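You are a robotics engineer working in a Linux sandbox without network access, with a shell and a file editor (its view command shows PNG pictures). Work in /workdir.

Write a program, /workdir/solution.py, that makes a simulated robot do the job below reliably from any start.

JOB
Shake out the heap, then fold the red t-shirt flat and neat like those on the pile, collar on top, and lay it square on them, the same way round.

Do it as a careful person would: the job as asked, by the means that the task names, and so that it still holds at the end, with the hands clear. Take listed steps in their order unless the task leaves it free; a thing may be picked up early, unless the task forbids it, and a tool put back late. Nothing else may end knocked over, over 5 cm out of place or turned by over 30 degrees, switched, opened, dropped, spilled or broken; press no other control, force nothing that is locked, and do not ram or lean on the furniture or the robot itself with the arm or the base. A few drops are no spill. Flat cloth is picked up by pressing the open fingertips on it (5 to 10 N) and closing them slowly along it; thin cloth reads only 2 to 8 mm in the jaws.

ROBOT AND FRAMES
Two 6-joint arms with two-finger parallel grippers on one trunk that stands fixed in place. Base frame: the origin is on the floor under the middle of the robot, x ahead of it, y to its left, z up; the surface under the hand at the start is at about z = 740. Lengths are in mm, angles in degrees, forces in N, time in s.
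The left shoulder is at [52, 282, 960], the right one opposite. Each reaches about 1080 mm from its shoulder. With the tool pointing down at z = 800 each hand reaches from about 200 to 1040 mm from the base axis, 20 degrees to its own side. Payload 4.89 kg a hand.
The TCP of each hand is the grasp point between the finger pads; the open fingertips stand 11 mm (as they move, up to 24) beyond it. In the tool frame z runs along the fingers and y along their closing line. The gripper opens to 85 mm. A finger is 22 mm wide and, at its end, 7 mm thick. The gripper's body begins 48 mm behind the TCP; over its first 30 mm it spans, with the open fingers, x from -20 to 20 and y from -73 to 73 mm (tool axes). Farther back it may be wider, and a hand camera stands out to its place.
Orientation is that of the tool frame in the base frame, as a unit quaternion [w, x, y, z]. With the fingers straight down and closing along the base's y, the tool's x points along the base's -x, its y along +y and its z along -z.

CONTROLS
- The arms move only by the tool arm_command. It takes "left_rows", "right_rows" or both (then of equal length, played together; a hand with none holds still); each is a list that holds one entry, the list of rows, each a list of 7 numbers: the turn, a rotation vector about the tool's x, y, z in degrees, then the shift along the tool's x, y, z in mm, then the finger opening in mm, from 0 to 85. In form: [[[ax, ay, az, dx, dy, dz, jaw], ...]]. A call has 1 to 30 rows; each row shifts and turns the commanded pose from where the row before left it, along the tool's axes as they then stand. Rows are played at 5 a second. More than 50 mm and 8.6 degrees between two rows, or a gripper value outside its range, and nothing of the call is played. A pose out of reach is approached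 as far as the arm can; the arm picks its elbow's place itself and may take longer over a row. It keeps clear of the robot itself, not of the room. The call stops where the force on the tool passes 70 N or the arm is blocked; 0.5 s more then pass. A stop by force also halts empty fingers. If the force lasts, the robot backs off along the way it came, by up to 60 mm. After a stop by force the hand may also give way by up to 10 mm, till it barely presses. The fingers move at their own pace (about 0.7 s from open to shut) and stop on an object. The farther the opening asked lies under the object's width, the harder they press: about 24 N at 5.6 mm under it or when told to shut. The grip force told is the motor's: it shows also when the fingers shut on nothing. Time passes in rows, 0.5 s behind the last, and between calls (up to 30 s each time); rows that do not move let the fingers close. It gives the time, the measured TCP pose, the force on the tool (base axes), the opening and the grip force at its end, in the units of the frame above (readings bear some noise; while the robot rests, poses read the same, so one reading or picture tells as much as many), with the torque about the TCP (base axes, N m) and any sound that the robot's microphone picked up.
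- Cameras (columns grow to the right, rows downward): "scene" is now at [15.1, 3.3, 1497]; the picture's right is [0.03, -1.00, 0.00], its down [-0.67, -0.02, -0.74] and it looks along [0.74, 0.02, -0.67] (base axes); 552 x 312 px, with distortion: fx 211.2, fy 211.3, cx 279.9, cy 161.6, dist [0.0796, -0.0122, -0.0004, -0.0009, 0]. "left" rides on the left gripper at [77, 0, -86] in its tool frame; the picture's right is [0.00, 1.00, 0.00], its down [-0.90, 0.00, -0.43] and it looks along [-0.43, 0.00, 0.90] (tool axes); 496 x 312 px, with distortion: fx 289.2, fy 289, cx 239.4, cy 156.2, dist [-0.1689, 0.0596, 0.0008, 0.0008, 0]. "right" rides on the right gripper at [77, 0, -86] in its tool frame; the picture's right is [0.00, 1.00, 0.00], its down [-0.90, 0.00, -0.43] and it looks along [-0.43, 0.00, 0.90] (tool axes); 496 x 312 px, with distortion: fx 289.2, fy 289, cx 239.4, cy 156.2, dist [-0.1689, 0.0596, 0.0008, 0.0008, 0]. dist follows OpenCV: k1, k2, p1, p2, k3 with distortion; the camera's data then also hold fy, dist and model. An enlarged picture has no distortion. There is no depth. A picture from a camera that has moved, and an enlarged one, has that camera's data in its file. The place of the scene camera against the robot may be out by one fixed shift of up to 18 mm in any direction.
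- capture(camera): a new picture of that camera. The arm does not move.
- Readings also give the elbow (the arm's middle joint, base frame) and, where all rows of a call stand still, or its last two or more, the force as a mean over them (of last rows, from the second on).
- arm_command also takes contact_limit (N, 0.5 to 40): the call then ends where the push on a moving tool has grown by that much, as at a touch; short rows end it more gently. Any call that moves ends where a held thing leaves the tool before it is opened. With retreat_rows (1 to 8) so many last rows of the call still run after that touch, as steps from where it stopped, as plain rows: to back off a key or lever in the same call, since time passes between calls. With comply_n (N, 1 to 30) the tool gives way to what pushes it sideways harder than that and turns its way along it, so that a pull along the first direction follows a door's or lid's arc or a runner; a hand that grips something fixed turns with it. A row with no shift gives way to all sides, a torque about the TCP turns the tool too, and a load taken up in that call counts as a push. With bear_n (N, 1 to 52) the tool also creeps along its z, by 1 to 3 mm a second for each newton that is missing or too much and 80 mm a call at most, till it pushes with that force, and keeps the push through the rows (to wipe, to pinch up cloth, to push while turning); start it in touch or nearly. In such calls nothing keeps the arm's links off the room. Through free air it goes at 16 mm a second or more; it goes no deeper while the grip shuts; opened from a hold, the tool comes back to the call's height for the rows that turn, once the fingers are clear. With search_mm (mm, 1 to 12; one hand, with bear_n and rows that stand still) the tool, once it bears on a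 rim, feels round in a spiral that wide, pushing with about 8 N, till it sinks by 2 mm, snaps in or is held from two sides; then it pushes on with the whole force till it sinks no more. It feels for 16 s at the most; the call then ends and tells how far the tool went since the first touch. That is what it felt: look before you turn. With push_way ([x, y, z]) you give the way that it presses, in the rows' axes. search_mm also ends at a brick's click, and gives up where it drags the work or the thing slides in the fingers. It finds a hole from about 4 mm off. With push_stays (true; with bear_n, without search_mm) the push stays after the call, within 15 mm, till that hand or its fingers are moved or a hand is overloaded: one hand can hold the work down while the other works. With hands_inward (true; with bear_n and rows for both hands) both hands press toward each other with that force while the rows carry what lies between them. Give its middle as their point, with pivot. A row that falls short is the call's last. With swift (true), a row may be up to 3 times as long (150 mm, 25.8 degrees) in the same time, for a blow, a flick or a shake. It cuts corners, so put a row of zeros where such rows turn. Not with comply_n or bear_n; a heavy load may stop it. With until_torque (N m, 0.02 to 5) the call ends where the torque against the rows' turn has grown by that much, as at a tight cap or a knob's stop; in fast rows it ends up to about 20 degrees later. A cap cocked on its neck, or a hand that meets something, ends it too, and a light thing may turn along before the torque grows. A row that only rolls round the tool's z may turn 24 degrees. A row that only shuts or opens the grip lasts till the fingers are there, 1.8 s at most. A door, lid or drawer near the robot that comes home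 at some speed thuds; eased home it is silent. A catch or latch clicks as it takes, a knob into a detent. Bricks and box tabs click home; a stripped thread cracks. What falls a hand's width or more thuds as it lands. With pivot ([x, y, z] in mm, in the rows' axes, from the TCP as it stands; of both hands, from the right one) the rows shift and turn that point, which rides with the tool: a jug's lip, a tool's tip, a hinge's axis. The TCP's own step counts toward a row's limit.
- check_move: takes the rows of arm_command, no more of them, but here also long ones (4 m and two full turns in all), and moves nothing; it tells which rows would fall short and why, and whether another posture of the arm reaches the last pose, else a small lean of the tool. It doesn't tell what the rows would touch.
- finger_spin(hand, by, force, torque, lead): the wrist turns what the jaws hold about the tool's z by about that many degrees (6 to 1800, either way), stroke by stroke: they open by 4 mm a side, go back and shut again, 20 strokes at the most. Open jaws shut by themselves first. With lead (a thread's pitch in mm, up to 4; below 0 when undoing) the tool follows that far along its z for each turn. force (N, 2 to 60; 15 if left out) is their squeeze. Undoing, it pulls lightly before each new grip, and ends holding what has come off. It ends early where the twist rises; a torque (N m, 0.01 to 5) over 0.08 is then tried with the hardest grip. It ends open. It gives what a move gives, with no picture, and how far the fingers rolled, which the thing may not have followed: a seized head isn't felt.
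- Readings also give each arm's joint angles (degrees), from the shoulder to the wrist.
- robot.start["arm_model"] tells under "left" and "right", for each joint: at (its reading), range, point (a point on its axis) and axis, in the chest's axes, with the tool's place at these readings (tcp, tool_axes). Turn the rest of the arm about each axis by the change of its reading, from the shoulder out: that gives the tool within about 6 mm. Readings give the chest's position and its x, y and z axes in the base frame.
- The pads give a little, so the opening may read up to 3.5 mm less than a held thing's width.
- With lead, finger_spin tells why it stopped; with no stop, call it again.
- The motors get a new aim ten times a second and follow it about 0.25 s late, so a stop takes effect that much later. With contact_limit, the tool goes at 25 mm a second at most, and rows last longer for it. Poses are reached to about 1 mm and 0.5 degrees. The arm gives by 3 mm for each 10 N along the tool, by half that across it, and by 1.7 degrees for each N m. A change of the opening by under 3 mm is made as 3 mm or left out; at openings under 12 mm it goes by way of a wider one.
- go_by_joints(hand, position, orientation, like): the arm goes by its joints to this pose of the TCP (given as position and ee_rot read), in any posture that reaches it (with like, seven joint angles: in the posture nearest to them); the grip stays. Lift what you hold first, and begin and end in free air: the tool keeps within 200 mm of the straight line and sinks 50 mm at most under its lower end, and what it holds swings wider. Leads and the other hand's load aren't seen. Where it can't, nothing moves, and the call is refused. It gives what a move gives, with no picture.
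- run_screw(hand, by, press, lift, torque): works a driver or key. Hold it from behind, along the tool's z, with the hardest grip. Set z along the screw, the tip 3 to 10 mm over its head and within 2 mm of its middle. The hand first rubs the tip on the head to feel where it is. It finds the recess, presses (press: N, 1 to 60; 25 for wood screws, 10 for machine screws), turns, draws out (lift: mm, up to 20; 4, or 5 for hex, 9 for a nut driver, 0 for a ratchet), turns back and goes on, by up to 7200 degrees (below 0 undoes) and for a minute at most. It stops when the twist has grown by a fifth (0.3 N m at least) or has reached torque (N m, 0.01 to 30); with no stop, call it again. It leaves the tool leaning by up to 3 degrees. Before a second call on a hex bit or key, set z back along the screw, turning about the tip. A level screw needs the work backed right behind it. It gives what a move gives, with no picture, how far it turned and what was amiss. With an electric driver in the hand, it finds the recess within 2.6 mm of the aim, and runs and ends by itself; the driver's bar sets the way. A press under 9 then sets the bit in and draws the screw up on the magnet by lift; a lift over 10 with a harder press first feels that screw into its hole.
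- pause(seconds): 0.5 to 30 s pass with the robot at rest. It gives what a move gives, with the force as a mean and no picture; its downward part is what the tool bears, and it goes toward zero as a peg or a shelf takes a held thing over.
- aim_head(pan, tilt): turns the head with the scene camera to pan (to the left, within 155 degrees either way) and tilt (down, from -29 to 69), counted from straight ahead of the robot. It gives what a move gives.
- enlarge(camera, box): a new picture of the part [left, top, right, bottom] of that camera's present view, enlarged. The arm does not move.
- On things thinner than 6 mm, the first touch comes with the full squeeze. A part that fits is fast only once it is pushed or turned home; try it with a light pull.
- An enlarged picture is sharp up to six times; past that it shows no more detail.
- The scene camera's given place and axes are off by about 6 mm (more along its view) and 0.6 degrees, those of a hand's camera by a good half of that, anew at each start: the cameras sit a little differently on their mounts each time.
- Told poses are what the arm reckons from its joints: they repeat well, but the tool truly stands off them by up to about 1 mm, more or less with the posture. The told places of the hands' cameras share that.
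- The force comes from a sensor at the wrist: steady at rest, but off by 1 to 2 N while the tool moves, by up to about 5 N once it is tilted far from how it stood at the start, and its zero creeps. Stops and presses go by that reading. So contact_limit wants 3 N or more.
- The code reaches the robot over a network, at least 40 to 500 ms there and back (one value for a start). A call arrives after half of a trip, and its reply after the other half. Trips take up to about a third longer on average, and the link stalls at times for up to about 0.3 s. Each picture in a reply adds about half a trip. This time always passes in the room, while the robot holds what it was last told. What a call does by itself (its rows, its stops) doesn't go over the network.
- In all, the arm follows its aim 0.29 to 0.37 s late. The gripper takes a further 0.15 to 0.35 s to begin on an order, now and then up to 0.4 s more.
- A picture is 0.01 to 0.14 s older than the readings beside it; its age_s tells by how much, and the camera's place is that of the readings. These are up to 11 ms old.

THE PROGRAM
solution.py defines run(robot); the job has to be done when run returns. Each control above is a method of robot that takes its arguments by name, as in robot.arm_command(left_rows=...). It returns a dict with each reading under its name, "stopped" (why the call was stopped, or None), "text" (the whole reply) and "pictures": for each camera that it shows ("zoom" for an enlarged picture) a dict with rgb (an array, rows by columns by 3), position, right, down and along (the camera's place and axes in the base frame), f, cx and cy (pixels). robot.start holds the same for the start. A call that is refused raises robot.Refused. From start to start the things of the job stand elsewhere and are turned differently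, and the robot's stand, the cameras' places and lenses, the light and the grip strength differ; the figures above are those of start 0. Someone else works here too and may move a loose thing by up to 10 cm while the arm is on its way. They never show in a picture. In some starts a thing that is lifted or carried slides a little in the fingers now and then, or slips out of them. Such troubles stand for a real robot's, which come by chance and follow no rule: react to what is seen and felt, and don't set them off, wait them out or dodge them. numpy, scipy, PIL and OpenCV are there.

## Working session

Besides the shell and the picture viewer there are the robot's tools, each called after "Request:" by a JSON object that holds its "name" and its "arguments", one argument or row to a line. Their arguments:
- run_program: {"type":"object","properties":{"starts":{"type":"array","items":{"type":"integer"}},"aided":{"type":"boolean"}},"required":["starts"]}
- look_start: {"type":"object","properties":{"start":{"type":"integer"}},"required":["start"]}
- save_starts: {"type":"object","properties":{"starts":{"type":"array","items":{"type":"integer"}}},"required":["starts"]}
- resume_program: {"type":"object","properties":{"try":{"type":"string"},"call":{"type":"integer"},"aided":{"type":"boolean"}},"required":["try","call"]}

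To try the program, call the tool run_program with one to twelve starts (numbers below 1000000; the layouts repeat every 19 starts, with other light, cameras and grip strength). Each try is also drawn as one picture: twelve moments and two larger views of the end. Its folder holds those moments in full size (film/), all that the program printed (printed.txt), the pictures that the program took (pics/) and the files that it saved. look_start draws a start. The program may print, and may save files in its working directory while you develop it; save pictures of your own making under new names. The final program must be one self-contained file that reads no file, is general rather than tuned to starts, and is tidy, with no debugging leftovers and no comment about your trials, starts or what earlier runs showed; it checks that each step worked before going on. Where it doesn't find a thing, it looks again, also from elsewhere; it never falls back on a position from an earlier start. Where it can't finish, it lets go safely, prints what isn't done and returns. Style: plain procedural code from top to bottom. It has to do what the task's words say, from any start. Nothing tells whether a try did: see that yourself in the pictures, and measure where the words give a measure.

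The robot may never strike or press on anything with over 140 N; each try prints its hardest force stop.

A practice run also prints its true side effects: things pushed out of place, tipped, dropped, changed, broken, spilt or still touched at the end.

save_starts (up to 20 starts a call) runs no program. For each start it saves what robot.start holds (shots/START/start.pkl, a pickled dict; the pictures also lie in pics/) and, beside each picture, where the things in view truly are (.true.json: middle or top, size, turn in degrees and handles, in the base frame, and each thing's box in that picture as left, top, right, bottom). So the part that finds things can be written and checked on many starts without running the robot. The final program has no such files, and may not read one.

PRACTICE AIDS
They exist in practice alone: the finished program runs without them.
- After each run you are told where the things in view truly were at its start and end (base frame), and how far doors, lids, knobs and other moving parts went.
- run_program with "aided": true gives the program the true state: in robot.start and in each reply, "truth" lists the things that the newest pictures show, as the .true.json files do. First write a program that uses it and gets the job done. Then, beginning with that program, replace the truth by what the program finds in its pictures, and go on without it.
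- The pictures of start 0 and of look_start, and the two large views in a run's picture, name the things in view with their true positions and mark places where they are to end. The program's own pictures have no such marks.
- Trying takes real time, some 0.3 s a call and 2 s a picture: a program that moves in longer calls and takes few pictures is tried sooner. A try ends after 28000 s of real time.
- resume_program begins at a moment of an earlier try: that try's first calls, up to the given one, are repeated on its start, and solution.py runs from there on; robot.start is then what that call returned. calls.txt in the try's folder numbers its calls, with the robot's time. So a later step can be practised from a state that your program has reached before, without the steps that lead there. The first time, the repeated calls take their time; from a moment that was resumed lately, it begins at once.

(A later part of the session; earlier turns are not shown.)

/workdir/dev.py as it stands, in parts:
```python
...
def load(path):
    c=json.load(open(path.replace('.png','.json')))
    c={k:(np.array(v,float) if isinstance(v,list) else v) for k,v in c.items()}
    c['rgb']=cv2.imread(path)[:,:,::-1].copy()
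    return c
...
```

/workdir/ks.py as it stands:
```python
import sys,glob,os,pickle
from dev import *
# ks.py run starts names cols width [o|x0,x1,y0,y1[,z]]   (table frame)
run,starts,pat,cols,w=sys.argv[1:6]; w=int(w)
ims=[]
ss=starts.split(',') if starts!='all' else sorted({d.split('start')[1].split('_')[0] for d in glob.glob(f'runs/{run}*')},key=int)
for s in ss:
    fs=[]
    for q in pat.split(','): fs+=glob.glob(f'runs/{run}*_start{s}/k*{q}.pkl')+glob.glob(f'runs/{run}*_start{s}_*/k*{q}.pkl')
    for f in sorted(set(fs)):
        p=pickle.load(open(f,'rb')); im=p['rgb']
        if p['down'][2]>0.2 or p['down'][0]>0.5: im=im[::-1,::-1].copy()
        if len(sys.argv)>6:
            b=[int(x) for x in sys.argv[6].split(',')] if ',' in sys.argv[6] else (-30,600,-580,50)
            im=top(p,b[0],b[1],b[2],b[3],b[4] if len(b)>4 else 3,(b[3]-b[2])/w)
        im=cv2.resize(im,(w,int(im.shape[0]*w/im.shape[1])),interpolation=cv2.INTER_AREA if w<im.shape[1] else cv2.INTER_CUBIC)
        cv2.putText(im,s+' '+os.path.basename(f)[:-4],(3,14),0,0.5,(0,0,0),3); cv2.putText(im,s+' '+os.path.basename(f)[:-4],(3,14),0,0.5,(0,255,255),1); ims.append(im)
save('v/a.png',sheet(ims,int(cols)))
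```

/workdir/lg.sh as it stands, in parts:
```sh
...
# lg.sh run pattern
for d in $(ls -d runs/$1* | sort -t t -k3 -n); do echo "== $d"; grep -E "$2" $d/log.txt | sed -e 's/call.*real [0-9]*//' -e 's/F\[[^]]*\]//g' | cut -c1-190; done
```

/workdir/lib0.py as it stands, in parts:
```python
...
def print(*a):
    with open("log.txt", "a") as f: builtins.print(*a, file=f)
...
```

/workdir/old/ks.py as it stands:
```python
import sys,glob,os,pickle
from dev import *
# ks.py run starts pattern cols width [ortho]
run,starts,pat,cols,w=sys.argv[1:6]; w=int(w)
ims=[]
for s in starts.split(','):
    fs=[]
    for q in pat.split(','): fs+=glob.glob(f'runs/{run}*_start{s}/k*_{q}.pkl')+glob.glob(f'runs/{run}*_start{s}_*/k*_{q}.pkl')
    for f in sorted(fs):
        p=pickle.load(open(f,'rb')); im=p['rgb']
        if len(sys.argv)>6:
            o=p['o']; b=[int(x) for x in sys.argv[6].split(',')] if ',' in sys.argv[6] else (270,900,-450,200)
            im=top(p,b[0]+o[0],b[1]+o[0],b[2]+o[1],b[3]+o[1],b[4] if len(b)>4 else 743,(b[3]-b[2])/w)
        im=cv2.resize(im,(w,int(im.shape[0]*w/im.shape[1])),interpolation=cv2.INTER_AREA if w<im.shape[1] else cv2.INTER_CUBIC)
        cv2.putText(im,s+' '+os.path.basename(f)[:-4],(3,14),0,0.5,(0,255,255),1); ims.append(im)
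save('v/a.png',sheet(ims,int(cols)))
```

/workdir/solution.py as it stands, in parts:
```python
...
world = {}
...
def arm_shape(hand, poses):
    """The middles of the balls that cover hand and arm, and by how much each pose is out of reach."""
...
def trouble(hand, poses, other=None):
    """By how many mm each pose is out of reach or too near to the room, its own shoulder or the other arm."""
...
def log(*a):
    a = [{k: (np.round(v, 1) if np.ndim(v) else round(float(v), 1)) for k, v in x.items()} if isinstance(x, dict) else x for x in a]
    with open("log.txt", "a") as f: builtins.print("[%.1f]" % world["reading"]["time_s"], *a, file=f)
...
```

```bash
cd /workdir && grep -E "SETBACK|GAVE UP" runs/01[4-9]*/log.txt runs/025*/log.txt | grep -v forced | sed -e 's/runs\///' -e 's/\/log.txt:/ /' -e 's/; the commanded.*//' -e 's/the arm was stopped: stopped in//' | cut -c1-130; ls -d runs/01[4-9]* runs/025* | wc -l; grep -E "pinched|laid|half|strip" runs/025_start63/log.txt | sed -e 's/call.*real [0-9]*//' | sed -n '/strip/,+5p' | cut -c1-170; python ks.py 025 63 _side,_hover,_half 1 300 >/dev/null; ls runs/025_start63 | tr '\n' ' '; tail -12 runs/025_start22/log.txt | cut -c1-250
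```

```text
017_start105 [211.1] GAVE UP the left hand holds no cloth
017_start14 [127.8] SETBACK the right hand holds no cloth
017_start47 [196.2] GAVE UP the right hand didn't get to its place
018_start26 [248.8] GAVE UP the collar doesn't show in the middle on top
018_start28 [198.9] SETBACK the left hand holds no cloth
018_start28 [226.3] SETBACK the left hand holds no cloth
018_start28 [267.2] GAVE UP the right hand didn't get to its place
018_start29 [162.1] SETBACK no clear way for the right hand
018_start29 [284.1] GAVE UP the shirt couldn't be laid out flat
018_start31 [267.3] GAVE UP the collar doesn't show in the middle on top
018_start32 [194.1] SETBACK  row 4 (left hand): the held thing left the tool
018_start33 [111.3] SETBACK  row 5 (right hand): the force on the tool passed its limit at 70 N (the readings are from after the s
018_start33 [129.1] SETBACK  row 4 (right hand): the force on the tool passed its limit at 70 N (the readings are from after the s
018_start33 [146.8] SETBACK  row 5 (right hand): the force on the tool passed its limit at 70 N (the readings are from after the s
018_start33 [164.1] SETBACK  row 4 (right hand): the force on the tool passed its limit at 70 N (the readings are from after the s
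018_start33 [181.0] SETBACK  row 4 (right hand): the force on the tool passed its limit at 70 N (the readings are from after the s
018_start33 [202.3] SETBACK  row 5 (right hand): the force on the tool passed its limit at 70 N (the readings are from after the s
018_start33 [221.7] SETBACK  row 5 (right hand): the force on the tool passed its limit at 70 N (the readings are from after the s
018_start33 [229.9] GAVE UP the shirt couldn't be laid out flat
018_start34 [241.9] GAVE UP the collar doesn't show in the middle on top
018_start35 [196.8] SETBACK the left hand holds no cloth
018_start35 [223.1] SETBACK the left hand holds no cloth
019_start39 [768.5] GAVE UP the shirt couldn't be laid out flat
019_start42 [236.4] GAVE UP the right hand didn't get to its place
019_start42 [666.9] GAVE UP the shirt couldn't be laid out flat
019_start48 [660.1] GAVE UP the shirt couldn't be laid out flat
019_start49 [303.2] GAVE UP the collar doesn't show in the middle on top
019_start52 [688.8] GAVE UP the shirt couldn't be laid out flat
019_start59 [659.8] GAVE UP the shirt couldn't be laid out flat
019_start62 [86.3] SETBACK the left hand didn't get to its place
019_start62 [385.0] SETBACK the left hand didn't get to its place
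019_start62 [588.7] GAVE UP the shirt couldn't be laid out flat
019_start66 [688.5] GAVE UP the shirt couldn't be laid out flat
019_start69 [251.2] SETBACK the right hand holds no cloth
019_start69 [494.2] SETBACK the right hand holds no cloth
019_start69 [527.9] SETBACK  row 5 (right hand): the held thing left the tool
019_start69 [608.6] GAVE UP the shirt couldn't be laid out flat
019_start85 [658.8] GAVE UP the shirt couldn't be laid out flat
025_start22 [280.3] GAVE UP  row 4 (left hand): the arm was blocked
51
[200.4] strip  l [125 120 230 -80   0   0] F[0.4 0.  0.7] gap 84.7 r [ 150 -236  501    0  -12    0] F[-0.7  0.1  0.3] gap 85.0
[200.4]   half left 83 -431
[200.4]   half right 87 -432
[213.7] pinched  l [  25 -209    7  -80    4  -24] F[ 1.2 -0.2  6.8] gap 3.1 r [  46 -323    4  100    0    0] F[ 1.3 -0.5  8.4] gap 4.9
[219.1] laid  l [ 417 -142   15  -80   26   -2] F[ 0.2 -1.5  3. ] gap 3.1 r [ 439 -254   14  100  -10   -2] F[-1.2  0.2  2.3] gap 3.8
[238.4] pinched  l [ 247 -116    6  -97   -2  -12] F[ 0.2 -0.7  7.3] gap 3.5 r [ 245 -268    9   82    0    0] F[ 0.9 -1.2  7.2] gap 5.9
calls.txt film film.png k01_table.pkl k02_pile.pkl k03_pile.pkl k04_pile.pkl k05_over.pkl k06_hover.pkl k07_over.pkl k08_hover.pkl k09_hover.pkl k10_over.pkl k11_hover.pkl k12_hover.pkl k13_over.pkl k14_hover.pkl k15_hover.pkl k16_over.pkl k17_zoom.pkl k18_hover.pkl k19_side.pkl k20_hover.pkl k21_side.pkl k22_hover.pkl k23_side.pkl k24_hover.pkl k25_side.pkl k26_hover.pkl k27_hover.pkl k28_half.pkl k29_hover.pkl k30_hover.pkl k31_pile.pkl k32_pile.pkl k33_packet.pkl k34_packet.pkl k35_hover.pkl k36_tow.pkl k37_end.pkl k38_end.pkl k39_zoom.pkl k40_low.pkl log.txt pics printed.txt shade17.pkl shade39.pkl solution.py [257.7] halved call 102 real 1905 l [119 118 230 -79   0   0] F[-0.6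  0.1 -0.5] gap 84.9 r [ 151 -234  501    0  -12    0] F[-0.1 -0.7 -0.1] gap 85.1
[257.7]       T [[442, -202, 4], [442, -176, 6], [334, -242, 17], [366, -213, 11], [436, -187, 2]] 0.26 43.0
[257.7]   packet {'middle': array([ 356.2, -207.4]), 'length': 222.1, 'heading': 10.4, 'width': 177.7}
[262.3]   shift [-4.  6.] 0.013
[262.3]   shift [-4.  0.] 0.007
[270.7] pinched call 107 real 2009 l [ 240 -163   10  -80    4  -18] F[-0.6 -0.2  8.3] gap 7.1 r [ 264 -288    8  100    0    0] F[-0.6 -0.8  7.7] gap 7.6
[270.7]       T [[423, -210, 5], [423, -177, 6], [318, -246, 18], [352, -216, 11], [419, -191, 2]] 0.25 38.0
[277.8] laid call 108 real 2142 l [ 368 -190   16 -125   -8  -10] F[-0.9 -1.1  2.3] gap 6.9 r [ 292 -298   18   55    7   10] F[-0.3  0.8  0.9] gap 7.1
[277.8]       T [[167, -185, 12], [208, -109, 14], [255, -231, 16], [238, -191, 21], [180, -133, 16]] 0.25 43.0
[280.3] stopped: stopped in row 4 (left hand): the arm was blocked; the commanded pose is now the measured one
[280.3]   !! the left forearm leant on something, up to 36 N
[280.3] GAVE UP the arm was stopped: stopped in row 4 (left hand): the arm was blocked; the commanded pose is now the measured one
```

```bash
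cd /workdir && python ks.py 025 63 25_side,26_hover,27_hover,28_half 4 400; mv v/a.png v/b.png; python -c "
import cv2,numpy as np,glob
fs=sorted(glob.glob('runs/025_start63/film/*')); print(fs)
a=cv2.imread('v/b.png')
ims=[cv2.resize(cv2.imread(f),(400,300)) for f in fs[6:10]]
cv2.imwrite('v/a.png',np.vstack([a,np.hstack(ims)]))
"; grep -A1 -E "^\[21[39]\.[71]\]" runs/025_start63/log.txt | grep " T "; grep -v " T " runs/018_start29/log.txt | tail -22 | cut -c1-150 | sed -e 's/call.*real [0-9]*//' -e 's/F\[[^]]*\]//g'; grep -E "!!|tight" runs/019_start62/log.txt runs/025*/log.txt | cut -c1-230
```

```text
['runs/025_start63/film/00_0s.png', 'runs/025_start63/film/01_21s.png', 'runs/025_start63/film/02_41s.png', 'runs/025_start63/film/03_63s.png', 'runs/025_start63/film/04_86s.png', 'runs/025_start63/film/05_107s.png', 'runs/025_start63/film/06_123s.png', 'runs/025_start63/film/07_148s.png', 'runs/025_start63/film/08_176s.png', 'runs/025_start63/film/09_214s.png', 'runs/025_start63/film/10_261s.png', 'runs/025_start63/film/11_302s.png']
[213.7]       T [[36, -264, 13], [21, -253, 17], [324, -241, 21], [364, -179, 12], [442, -186, 2]] 0.5 35.0
[219.1]       T [[440, -193, 14], [436, -173, 19], [333, -240, 22], [366, -177, 10], [443, -187, 2]] 0.25 36.0
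[222.0] laid  l [ 76 -42  16  -1  25   0]  gap 4.1 r [  74 -460   17   89    7    9]  gap 4.1
[227.2] look  l [180 119 230  -1   0   0]  gap 85.3 r [ 150 -236  500    0  -12    0]  gap 85.3
[227.2] last tips area 58124 long 470.0 hem None
[230.1]   shift [2. 0.] 0.027
[230.1]   shift [ 4. -2.] 0.013
[240.2] pinched  l [ 82 -43   3 -45   0   0]  gap 6.5 r [ 206 -405    2   45    0    0]  gap 2.7
[243.0] up  l [159 -63 367 -64  25   0]  gap 5.1 r [ 159 -435  368   26   25    0]  gap 2.7
[245.4] stopped: stopped in row 8 (left hand): the force on the tool changed by as much as was asked; the commanded pose now lies on the row's line, a
[245.4] taut  l [160 -31 369 -64  25   0]  gap 5.1 r [ 160 -468  369   26   25    0]  gap 2.7
[248.1] shaken  l [160 -36 371 -64  25   0]  gap 5.1 r [ 160 -463  370   26   25    0]  gap 2.7
[253.2] laid  l [ 75 -56  15 -64  25   0]  gap 4.9 r [  75 -445   17   26    7   18]  gap 2.7
[257.7] look  l [180 120 230 -64   0   0]  gap 85.3 r [ 151 -238  501    0  -12    0]  gap 85.3
[257.7] last tips area 80712 long 468.0 hem None
[260.3]   shift [6. 2.] 0.008
[260.3]   shift [-0. -2.] 0.015
[270.0] pinched  l [ 302 -123    2  -45    0   -1]  gap 3.2 r [ 112 -447    3   45    0    0]  gap 3.
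[272.4] up  l [160 -70 366 -15  25   0]  gap 3.2 r [ 160 -432  366   75   25    0]  gap 3.2
[273.9] stopped: stopped in row 5 (left hand): the force on the tool changed by as much as was asked; the commanded pose now lies on the row's line, a
[273.9] taut  l [160 -57 367 -15  25   0]  gap 3.2 r [ 161 -444  368   75   25    0]  gap 3.5
[276.6] shaken  l [159 -61 370 -15  25   0]  gap 3.2 r [ 159 -439  370   76   25   -1]  gap 3.2
[281.7] laid  l [ 76 -82  15 -15  25   0]  gap 3.2 r [  75 -417   17   75    7   18]  gap 3.2
[284.1] GAVE UP the shirt couldn't be laid out flat
runs/019_start62/log.txt:[86.3]   !! right hand out of reach, approached as far as the arm can: row 5 (row 5: joint 6 at its end (1 is at the shoulder); short by 12.0 mm and 7.0 degrees)
runs/019_start62/log.txt:[385.0]   !! right hand out of reach, approached as far as the arm can: row 4 (row 4: joint 6 at its end (1 is at the shoulder); short by 11.0 mm and 7.0 degrees)
runs/025_start22/log.txt:[280.3]   !! the left forearm leant on something, up to 36 N
```

View /workdir/v/a.png

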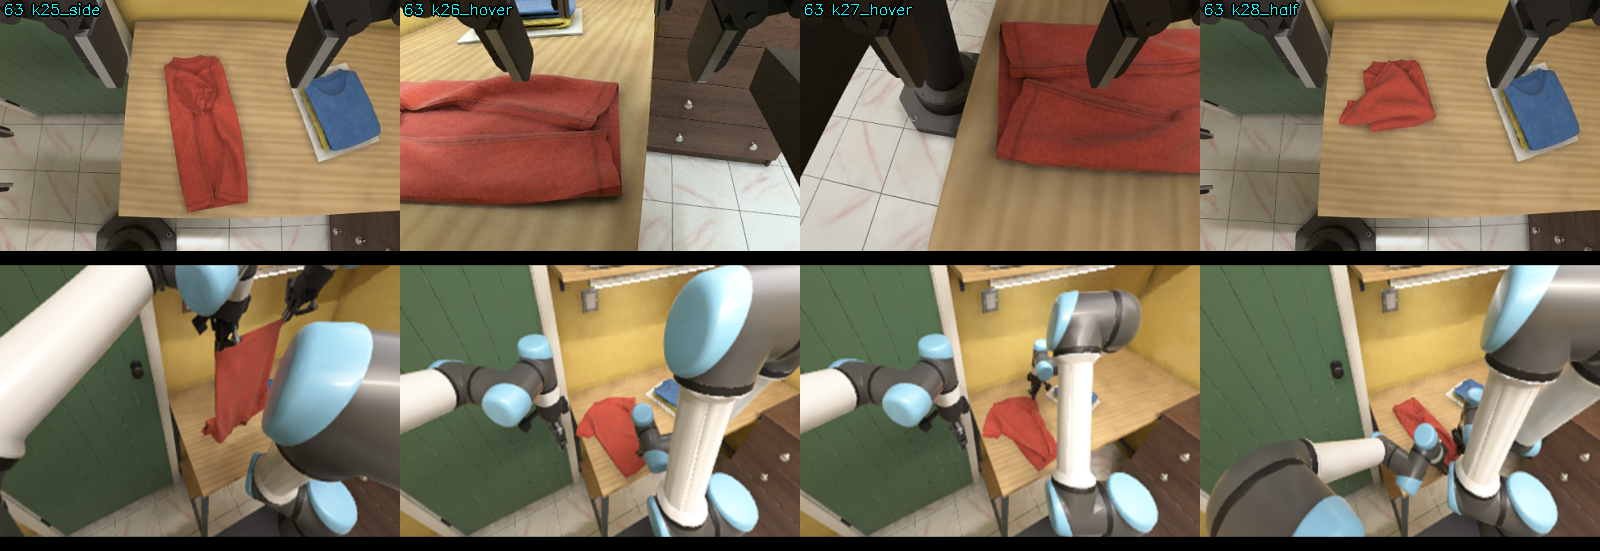

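```bash
cd /workdir && grep -nE " 2(1[3-9]|2[0-5])\.[0-9]" runs/025_start63/calls.txt | cut -c1-700 | head -8; grep -A1 "halved" runs/025_start63/log.txt | cut -c1-200; cat dry.py | head -60
```

```text
99:99 213.7 s arm_command
100:100 219.1 s arm_command
101:101 221.4 s arm_command
102:102 224.8 s arm_command
103:103 224.9 s capture
[224.8] halved call 103 real 1906 l [122 119 228 -80   0   0] F[0.  0.3 0.9] gap 85.0 r [ 151 -236  501    0  -12    0] F[-0.6  0.1  0.7] gap 85.0
[224.8]       T [[437, -184, 4], [310, -68, 2], [330, -241, 20], [364, -177, 11], [439, -187, 2]] 0.28 59.0
import sys,time,os; sys.path.insert(0,'/workdir'); os.makedirs('/tmp/f',exist_ok=True); os.chdir('/tmp/f'); os.system('rm -f /tmp/f/*')
from fake import *; import solution as S
class End(BaseException): pass
fs=S.front_seam
def seam(p,f,z):
    fs(p,f,z); return 0 if z>10 else None
S.front_seam=seam
lg=S.log
def log(*a):
    lg(*a)
    if a[0]=='GAVE UP': raise End
S.log=log
for st in (range(19) if sys.argv[1]=='all' else map(int,sys.argv[1].split(','))):
    S.START=st; S.world.clear(); S.DEV.pop('round',0); r=Scripted(st,PILES[(st+int(os.environ.get('P',0)))%19]); t=time.time(); os.system('rm -f log.txt')
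    try: S.run(r)
    except End: pass
    L=open('log.txt').read().splitlines()
    print('start',st,'cpu %.1f'%(time.time()-t),'sim %.0f'%r.r['time_s'],'stage',r.stage,[l.split(' r ')[1].split('F')[0] for l in L if 'laid' in l][-1:])
    for l in L:
        if len(sys.argv)>2 or any(k in l for k in ('tight','SETB','GAVE','attempt')) and 'forced' not in l: print('   ',l[:190])
```

```bash
cd /workdir && grep corner runs/025*/log.txt | cut -c1-80; cat runs/025_start22/printed.txt | tail -5; ls runs/025_start22/film; python - <<'E'
import sys; sys.path.insert(0,'.')
import solution as S, numpy as np, re
c=[l for l in open('runs/025_start22/log.txt') if 'corner' in l][0]
corner=np.array([float(x) for x in re.findall(r'-?\d+\.',c.split('corner')[1])])
S.world.update(corner=corner,boxes=S.ROOM)
for dz,f in ((0,0),(14,22),(74,32)):
    p=np.array([368+f*.82,-190-f*.57,16+dz,-125,-8,-10,50.]); q=np.array([292+f*.82,-298-f*.57,18+dz,55,7,10,50.])
    b,s=S.arm_shape('left',p[None]); print(s, S.trouble('left',p[None],q[None])); print(b[0,8:17].round().astype(int).tolist())
E
python -c "
import cv2,glob
f=sorted(glob.glob('runs/025_start22/film/*'))[-1]; a=cv2.imread(f); print(a.shape); cv2.imwrite('v/a.png',cv2.resize(a,None,fx=1.6,fy=1.6,interpolation=cv2.INTER_CUBIC))"
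```

```text
runs/025_start104/log.txt:[3.1] corner [208. 188. 740.]
runs/025_start20/log.txt:[3.6] corner [ 356. -110.  740.]
runs/025_start22/log.txt:[4.1] corner [310.  -8. 740.]
runs/025_start23/log.txt:[3.3] corner [302. -16. 740.]
runs/025_start37/log.txt:[2.9] corner [304. 136. 740.]
runs/025_start46/log.txt:[4.6] corner [300.  34. 740.]
runs/025_start50/log.txt:[3.3] corner [250.  92. 740.]
runs/025_start51/log.txt:[3.5] corner [250.  84. 740.]
runs/025_start54/log.txt:[3.0] corner [300. 226. 740.]
runs/025_start57/log.txt:[3.1] corner [304. 136. 740.]
runs/025_start63/log.txt:[4.5] corner [ 306. -158.  740.]
runs/025_start68/log.txt:[3.8] corner [ 350. -116.  740.]
00_0s.png
01_22s.png
02_43s.png
03_62s.png
04_83s.png
05_104s.png
06_119s.png
07_143s.png
08_171s.png
09_206s.png
10_246s.png
11_288s.png
[-33.5] [0.]
[[405, -144, 275], [320, -90, 278], [356, -34, 278], [392, 22, 278], [328, 62, 302], [250, 112, 332], [171, 162, 362], [76, 222, 398], [-2, 97, 398]]
[-10.4] [0.]
[[423, -156, 289], [338, -103, 292], [374, -47, 292], [410, 9, 292], [345, 51, 308], [264, 102, 327], [183, 153, 347], [86, 215, 371], [7, 91, 371]]
[7.3] [7.3]
[[431, -162, 349], [347, -109, 352], [382, -52, 352], [418, 4, 352], [352, 46, 354], [269, 98, 358], [187, 151, 361], [87, 214, 365], [8, 90, 365]]
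(400, 640, 3)
```

View /workdir/v/a.png

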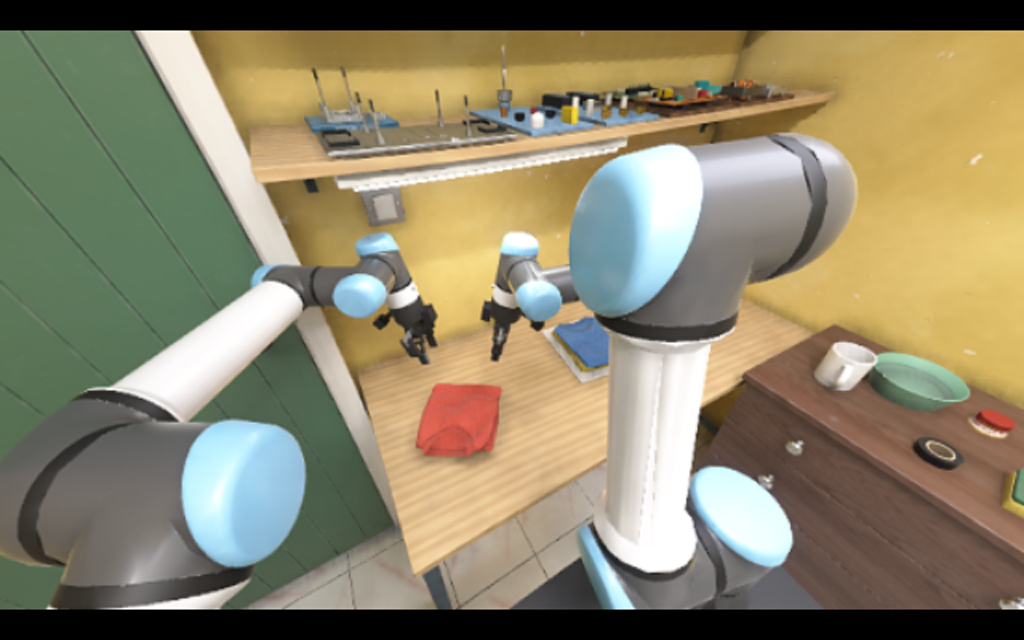

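```bash
cd /workdir && python ks.py 019 62 46_over,49_over,51_over,53_over,55_over,57_over 6 300 o; mv v/a.png v/b.png; python ks.py 019 69,59 53_over,56_over,65_over,68_over 6 300 o; python -c "
import cv2,numpy as np
a,b=cv2.imread('v/b.png'),cv2.imread('v/a.png')
cv2.imwrite('v/a.png',np.vstack([a,b[:,:a.shape[1]]]))"; awk '/GAVE UP/{f=1} f' runs/019_start62/log.txt | grep -A1 -E "hung|look " | grep -E " T |hung" | cut -c1-140 | sed 's/call.*//' | tail -26 | head -14; grep seam runs/025*/log.txt | awk '{print $3}' | tr '\n' ' '; grep -A1 "\] end" runs/025*/log.txt | grep " T " | awk '{print $NF}' | tr '\n' ' '; grep -h -A12 '"name": "\(yellow\|blue\)' shots/0/pics/000_scene.true.json | tr -d ' \n' | cut -c1-600
```

```text
[406.9] hung 
[406.9]       T [[134, -261, 67], [174, -381, 231], [141, -298, 516], [221, -283, 139], [186, -354, 379]] 0.1 557.0
[416.4]       T [[57, -343, 2], [182, -344, 22], [272, -68, 12], [192, -306, 1], [280, -155, 2]] 0.33 60.0
[427.9] hung 
[427.9]       T [[152, -301, 525], [193, -342, 463], [201, -239, 184], [210, -354, 249], [169, -304, 194]] 0.1 571.0
[437.6]       T [[273, -52, 22], [355, -135, 3], [174, -266, 8], [247, -325, 39], [146, -316, 14]] 0.32 61.0
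[450.2] hung 
[450.2]       T [[206, -215, 215], [195, -273, 192], [138, -312, 403], [176, -347, 377], [145, -304, 535]] 0.12 571.0
[459.7]       T [[187, -241, 2], [159, -323, 9], [217, -137, 33], [302, -223, 24], [289, -56, 35]] 0.31 69.0
[471.7] hung 
[471.7]       T [[132, -301, 474], [144, -311, 515], [277, -315, 227], [218, -338, 193], [193, -243, 182]] 0.12 554.0
[481.3]       T [[259, -74, 30], [281, -72, 32], [278, -329, 9], [207, -359, 3], [159, -289, 3]] 0.36 54.0
[493.7] hung 
[493.7]       T [[253, -252, 254], [194, -286, 162], [177, -356, 377], [147, -345, 461], [169, -299, 513]] 0.1 555.0
0.005 0.017 0.009 0.039 0.009 0.011 0.039 0.012 0.038 0.009 0.034 0.007 0.038 0.009 0.029 0.011 0.031 0.009 0.035 0.01 0.023 0.011 0.039 92.0 85.0 89.0 96.0 94.0 88.0 92.0 85.0 87.0 98.0 88.0 
```

View /workdir/v/a.png

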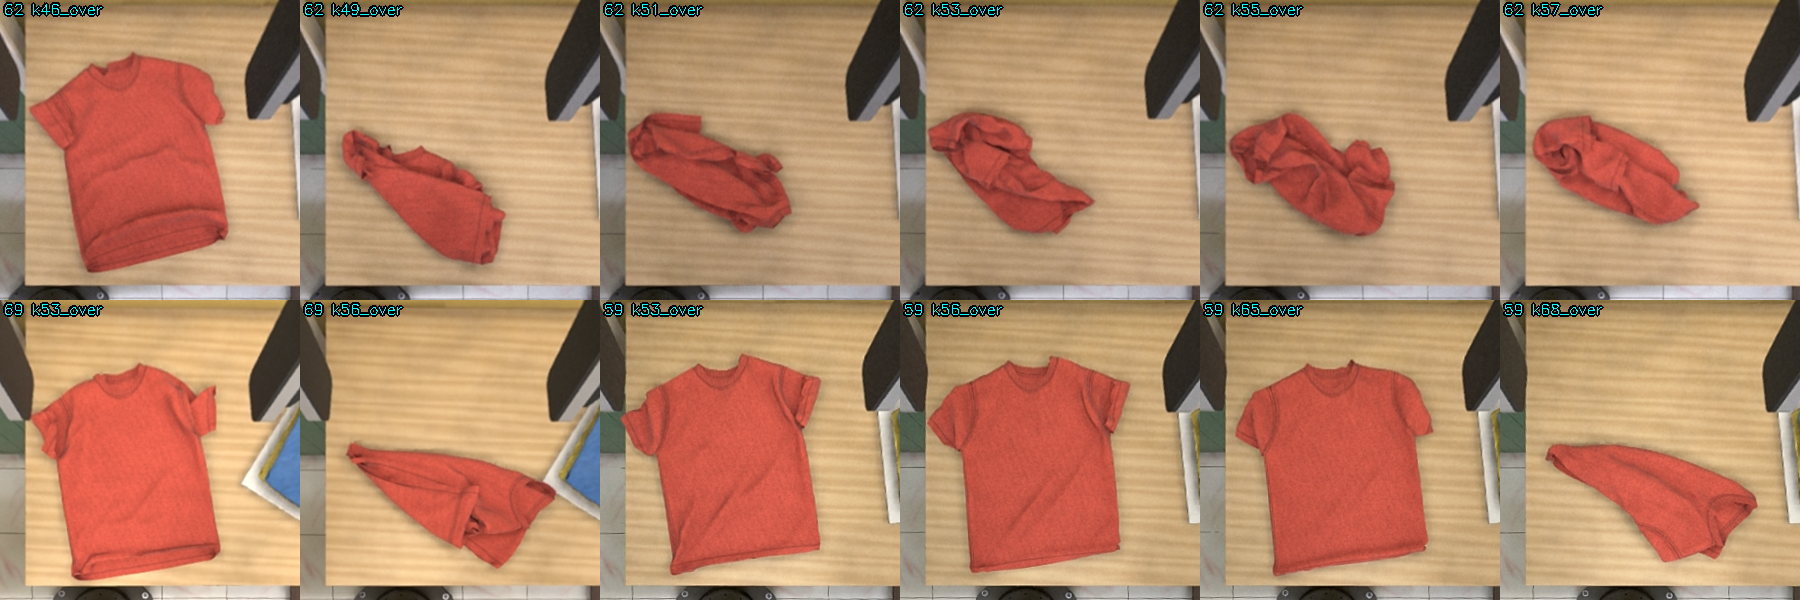

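```bash
cd /workdir && python - <<'E'
import glob,pickle,numpy as np,cv2
R=[]
for f in sorted(glob.glob('runs/*/shade*.pkl')):
    frame,z,shade=pickle.load(open(f,'rb'))
    if shade.shape!=(201,161): continue
    dark = cv2.GaussianBlur(shade, (0, 0), 3.0) - cv2.GaussianBlur(shade, (0, 0), 0.9)
    offsets = np.arange(-30, 31, 2)
    depth, aside, bend = (a.reshape(-1, 1) for a in np.meshgrid(np.arange(42, 92), np.arange(-40, 41, 2), np.arange(0.006, 0.025, 0.003)))
    v=dark[np.rint(100 - depth + bend * offsets ** 2).astype(int), 80 + aside + offsets]
    s=v.clip(-.04,.04).mean(1)
    sg=np.sign(v).mean(1)
    q=np.percentile(v,25,axis=1)
    sc=np.median(np.abs(dark[10:60,40:120]))
    s2=(v/sc).clip(-4,4).mean(1)
    R.append((z,s.max(),q.max(),s2.max(),sc,shade[10:60,40:120].mean(),f[5:]))
for r in sorted(R,key=lambda r:r[1]):
    if .0105<r[1]<.03 or r[0]>10 and r[1]<.03: print('%2d %.3f q %.3f s2 %.2f sc %.4f m %.2f %s'%r)
A=np.array([r[:6] for r in R]); d=A[(A[:,0]<10)&(A[:,1]<.02)]; print(len(d),d.min(0),d.max(0)); d=A[(A[:,1]>=.03)]; print(len(d),d.min(0),d.max(0))
E
grep -v " T " runs/018_start33/log.txt | sed -n '/111.3/,+3p' | cut -c1-220; grep -v " T " runs/018_start33/log.txt | grep -B5 -m1 "111.3" | cut -c1-180
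```

```text
62 0.011 q 0.001 s2 1.00 sc 0.0130 m 4.61 018_start34/shade33.pkl
 3 0.011 q 0.005 s2 1.32 sc 0.0082 m 4.70 025_start68/shade17.pkl
 3 0.011 q 0.004 s2 1.20 sc 0.0091 m 4.65 018_start34/shade13.pkl
 3 0.011 q 0.005 s2 1.38 sc 0.0080 m 4.76 025_start54/shade17.pkl
 3 0.011 q 0.005 s2 1.37 sc 0.0081 m 4.74 025_start23/shade14.pkl
 3 0.012 q 0.007 s2 1.32 sc 0.0087 m 4.68 018_start25/shade16.pkl
 3 0.012 q 0.006 s2 1.41 sc 0.0084 m 4.78 025_start37/shade14.pkl
 3 0.014 q 0.010 s2 1.71 sc 0.0082 m 4.72 018_start24/shade15.pkl
62 0.014 q 0.000 s2 1.40 sc 0.0212 m 4.74 018_start31/shade34.pkl
 3 0.016 q 0.011 s2 1.74 sc 0.0090 m 4.78 019_start38/shade54.pkl
66 0.017 q 0.000 s2 1.68 sc 0.0090 m 5.06 025_start104/shade36.pkl
62 0.017 q 0.001 s2 1.53 sc 0.0126 m 4.75 018_start26/shade31.pkl
62 0.017 q 0.003 s2 1.53 sc 0.0160 m 4.47 019_start49/shade37.pkl
62 0.019 q 0.003 s2 1.87 sc 0.0116 m 4.63 018_start32/shade36.pkl
62 0.021 q 0.014 s2 1.97 sc 0.0128 m 4.65 017_start12/shade30.pkl
62 0.022 q 0.013 s2 2.21 sc 0.0102 m 4.57 018_start35/shade37.pkl
66 0.023 q 0.012 s2 1.94 sc 0.0184 m 4.22 025_start63/shade39.pkl
62 0.023 q 0.017 s2 2.53 sc 0.0088 m 4.72 017_start16/shade35.pkl
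62 0.025 q 0.033 s2 2.16 sc 0.0282 m 4.52 019_start66/shade33.pkl
62 0.027 q 0.024 s2 1.67 sc 0.0194 m 4.58 019_start85/shade32.pkl
62 0.028 q 0.019 s2 2.53 sc 0.0133 m 4.49 019_start60/shade61.pkl
66 0.029 q 0.029 s2 2.53 sc 0.0183 m 4.52 025_start51/shade39.pkl
49 [3.00000000e+00 4.71368898e-03 1.39427185e-03 9.78793263e-01
 4.81581688e-03 4.48842096e+00] [3.         0.01568414 0.01065636 1.74460781 0.00925279 5.11203289]
33 [3.         0.03119229 0.02632141 2.34425092 0.00998712 4.4463625 ] [6.60000000e+01 3.99999917e-02 1.42317295e-01 4.00000000e+00
 2.55925655e-02 4.91823244e+00]
[111.3] stopped: stopped in row 5 (right hand): the force on the tool passed its limit at 70 N (the readings are from after the stop); the commanded pose is now the measured one
[111.3] SETBACK the arm was stopped: stopped in row 5 (right hand): the force on the tool passed its limit at 70 N (the readings are from after the stop); the commanded pose is now the measured one
[120.8] look call 56 real 748 l [134 121 231 -45   0   0] F[ 0.4 -0.2 -0.1] gap 85.1 r [ 150 -236  499    0  -12    0] F[-0.4  0.6  0.2] gap 85.1
[120.8] last None area 99536 long 499.0 hem (87, 479, 263, np.float64(20.7))
[97.7] laid call 42 real 655 l [ 75 -62  15 -12  25   0] F[ 1.1  0.  -0.3] gap 2.9 r [  74 -438   17   78    7  -18] F[ 0.3 -1.1 -0.5] gap 3.2
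[102.7] look call 45 real 674 l [134 120 230 -12   0   0] F[-0.3 -0.6 -0.3] gap 85.1 r [ 151 -235  499    0  -12    0] F[-0.6 -0.1  0.3] gap 85.1
[102.7] last tips area 96828 long 493.0 hem None
[105.7]   shift [ 8. -2.] 0.018
[105.7]   shift [6. 0.] 0.059
[111.3] stopped: stopped in row 5 (right hand): the force on the tool passed its limit at 70 N (the readings are from after the stop); the commanded pose is now the measured one
```

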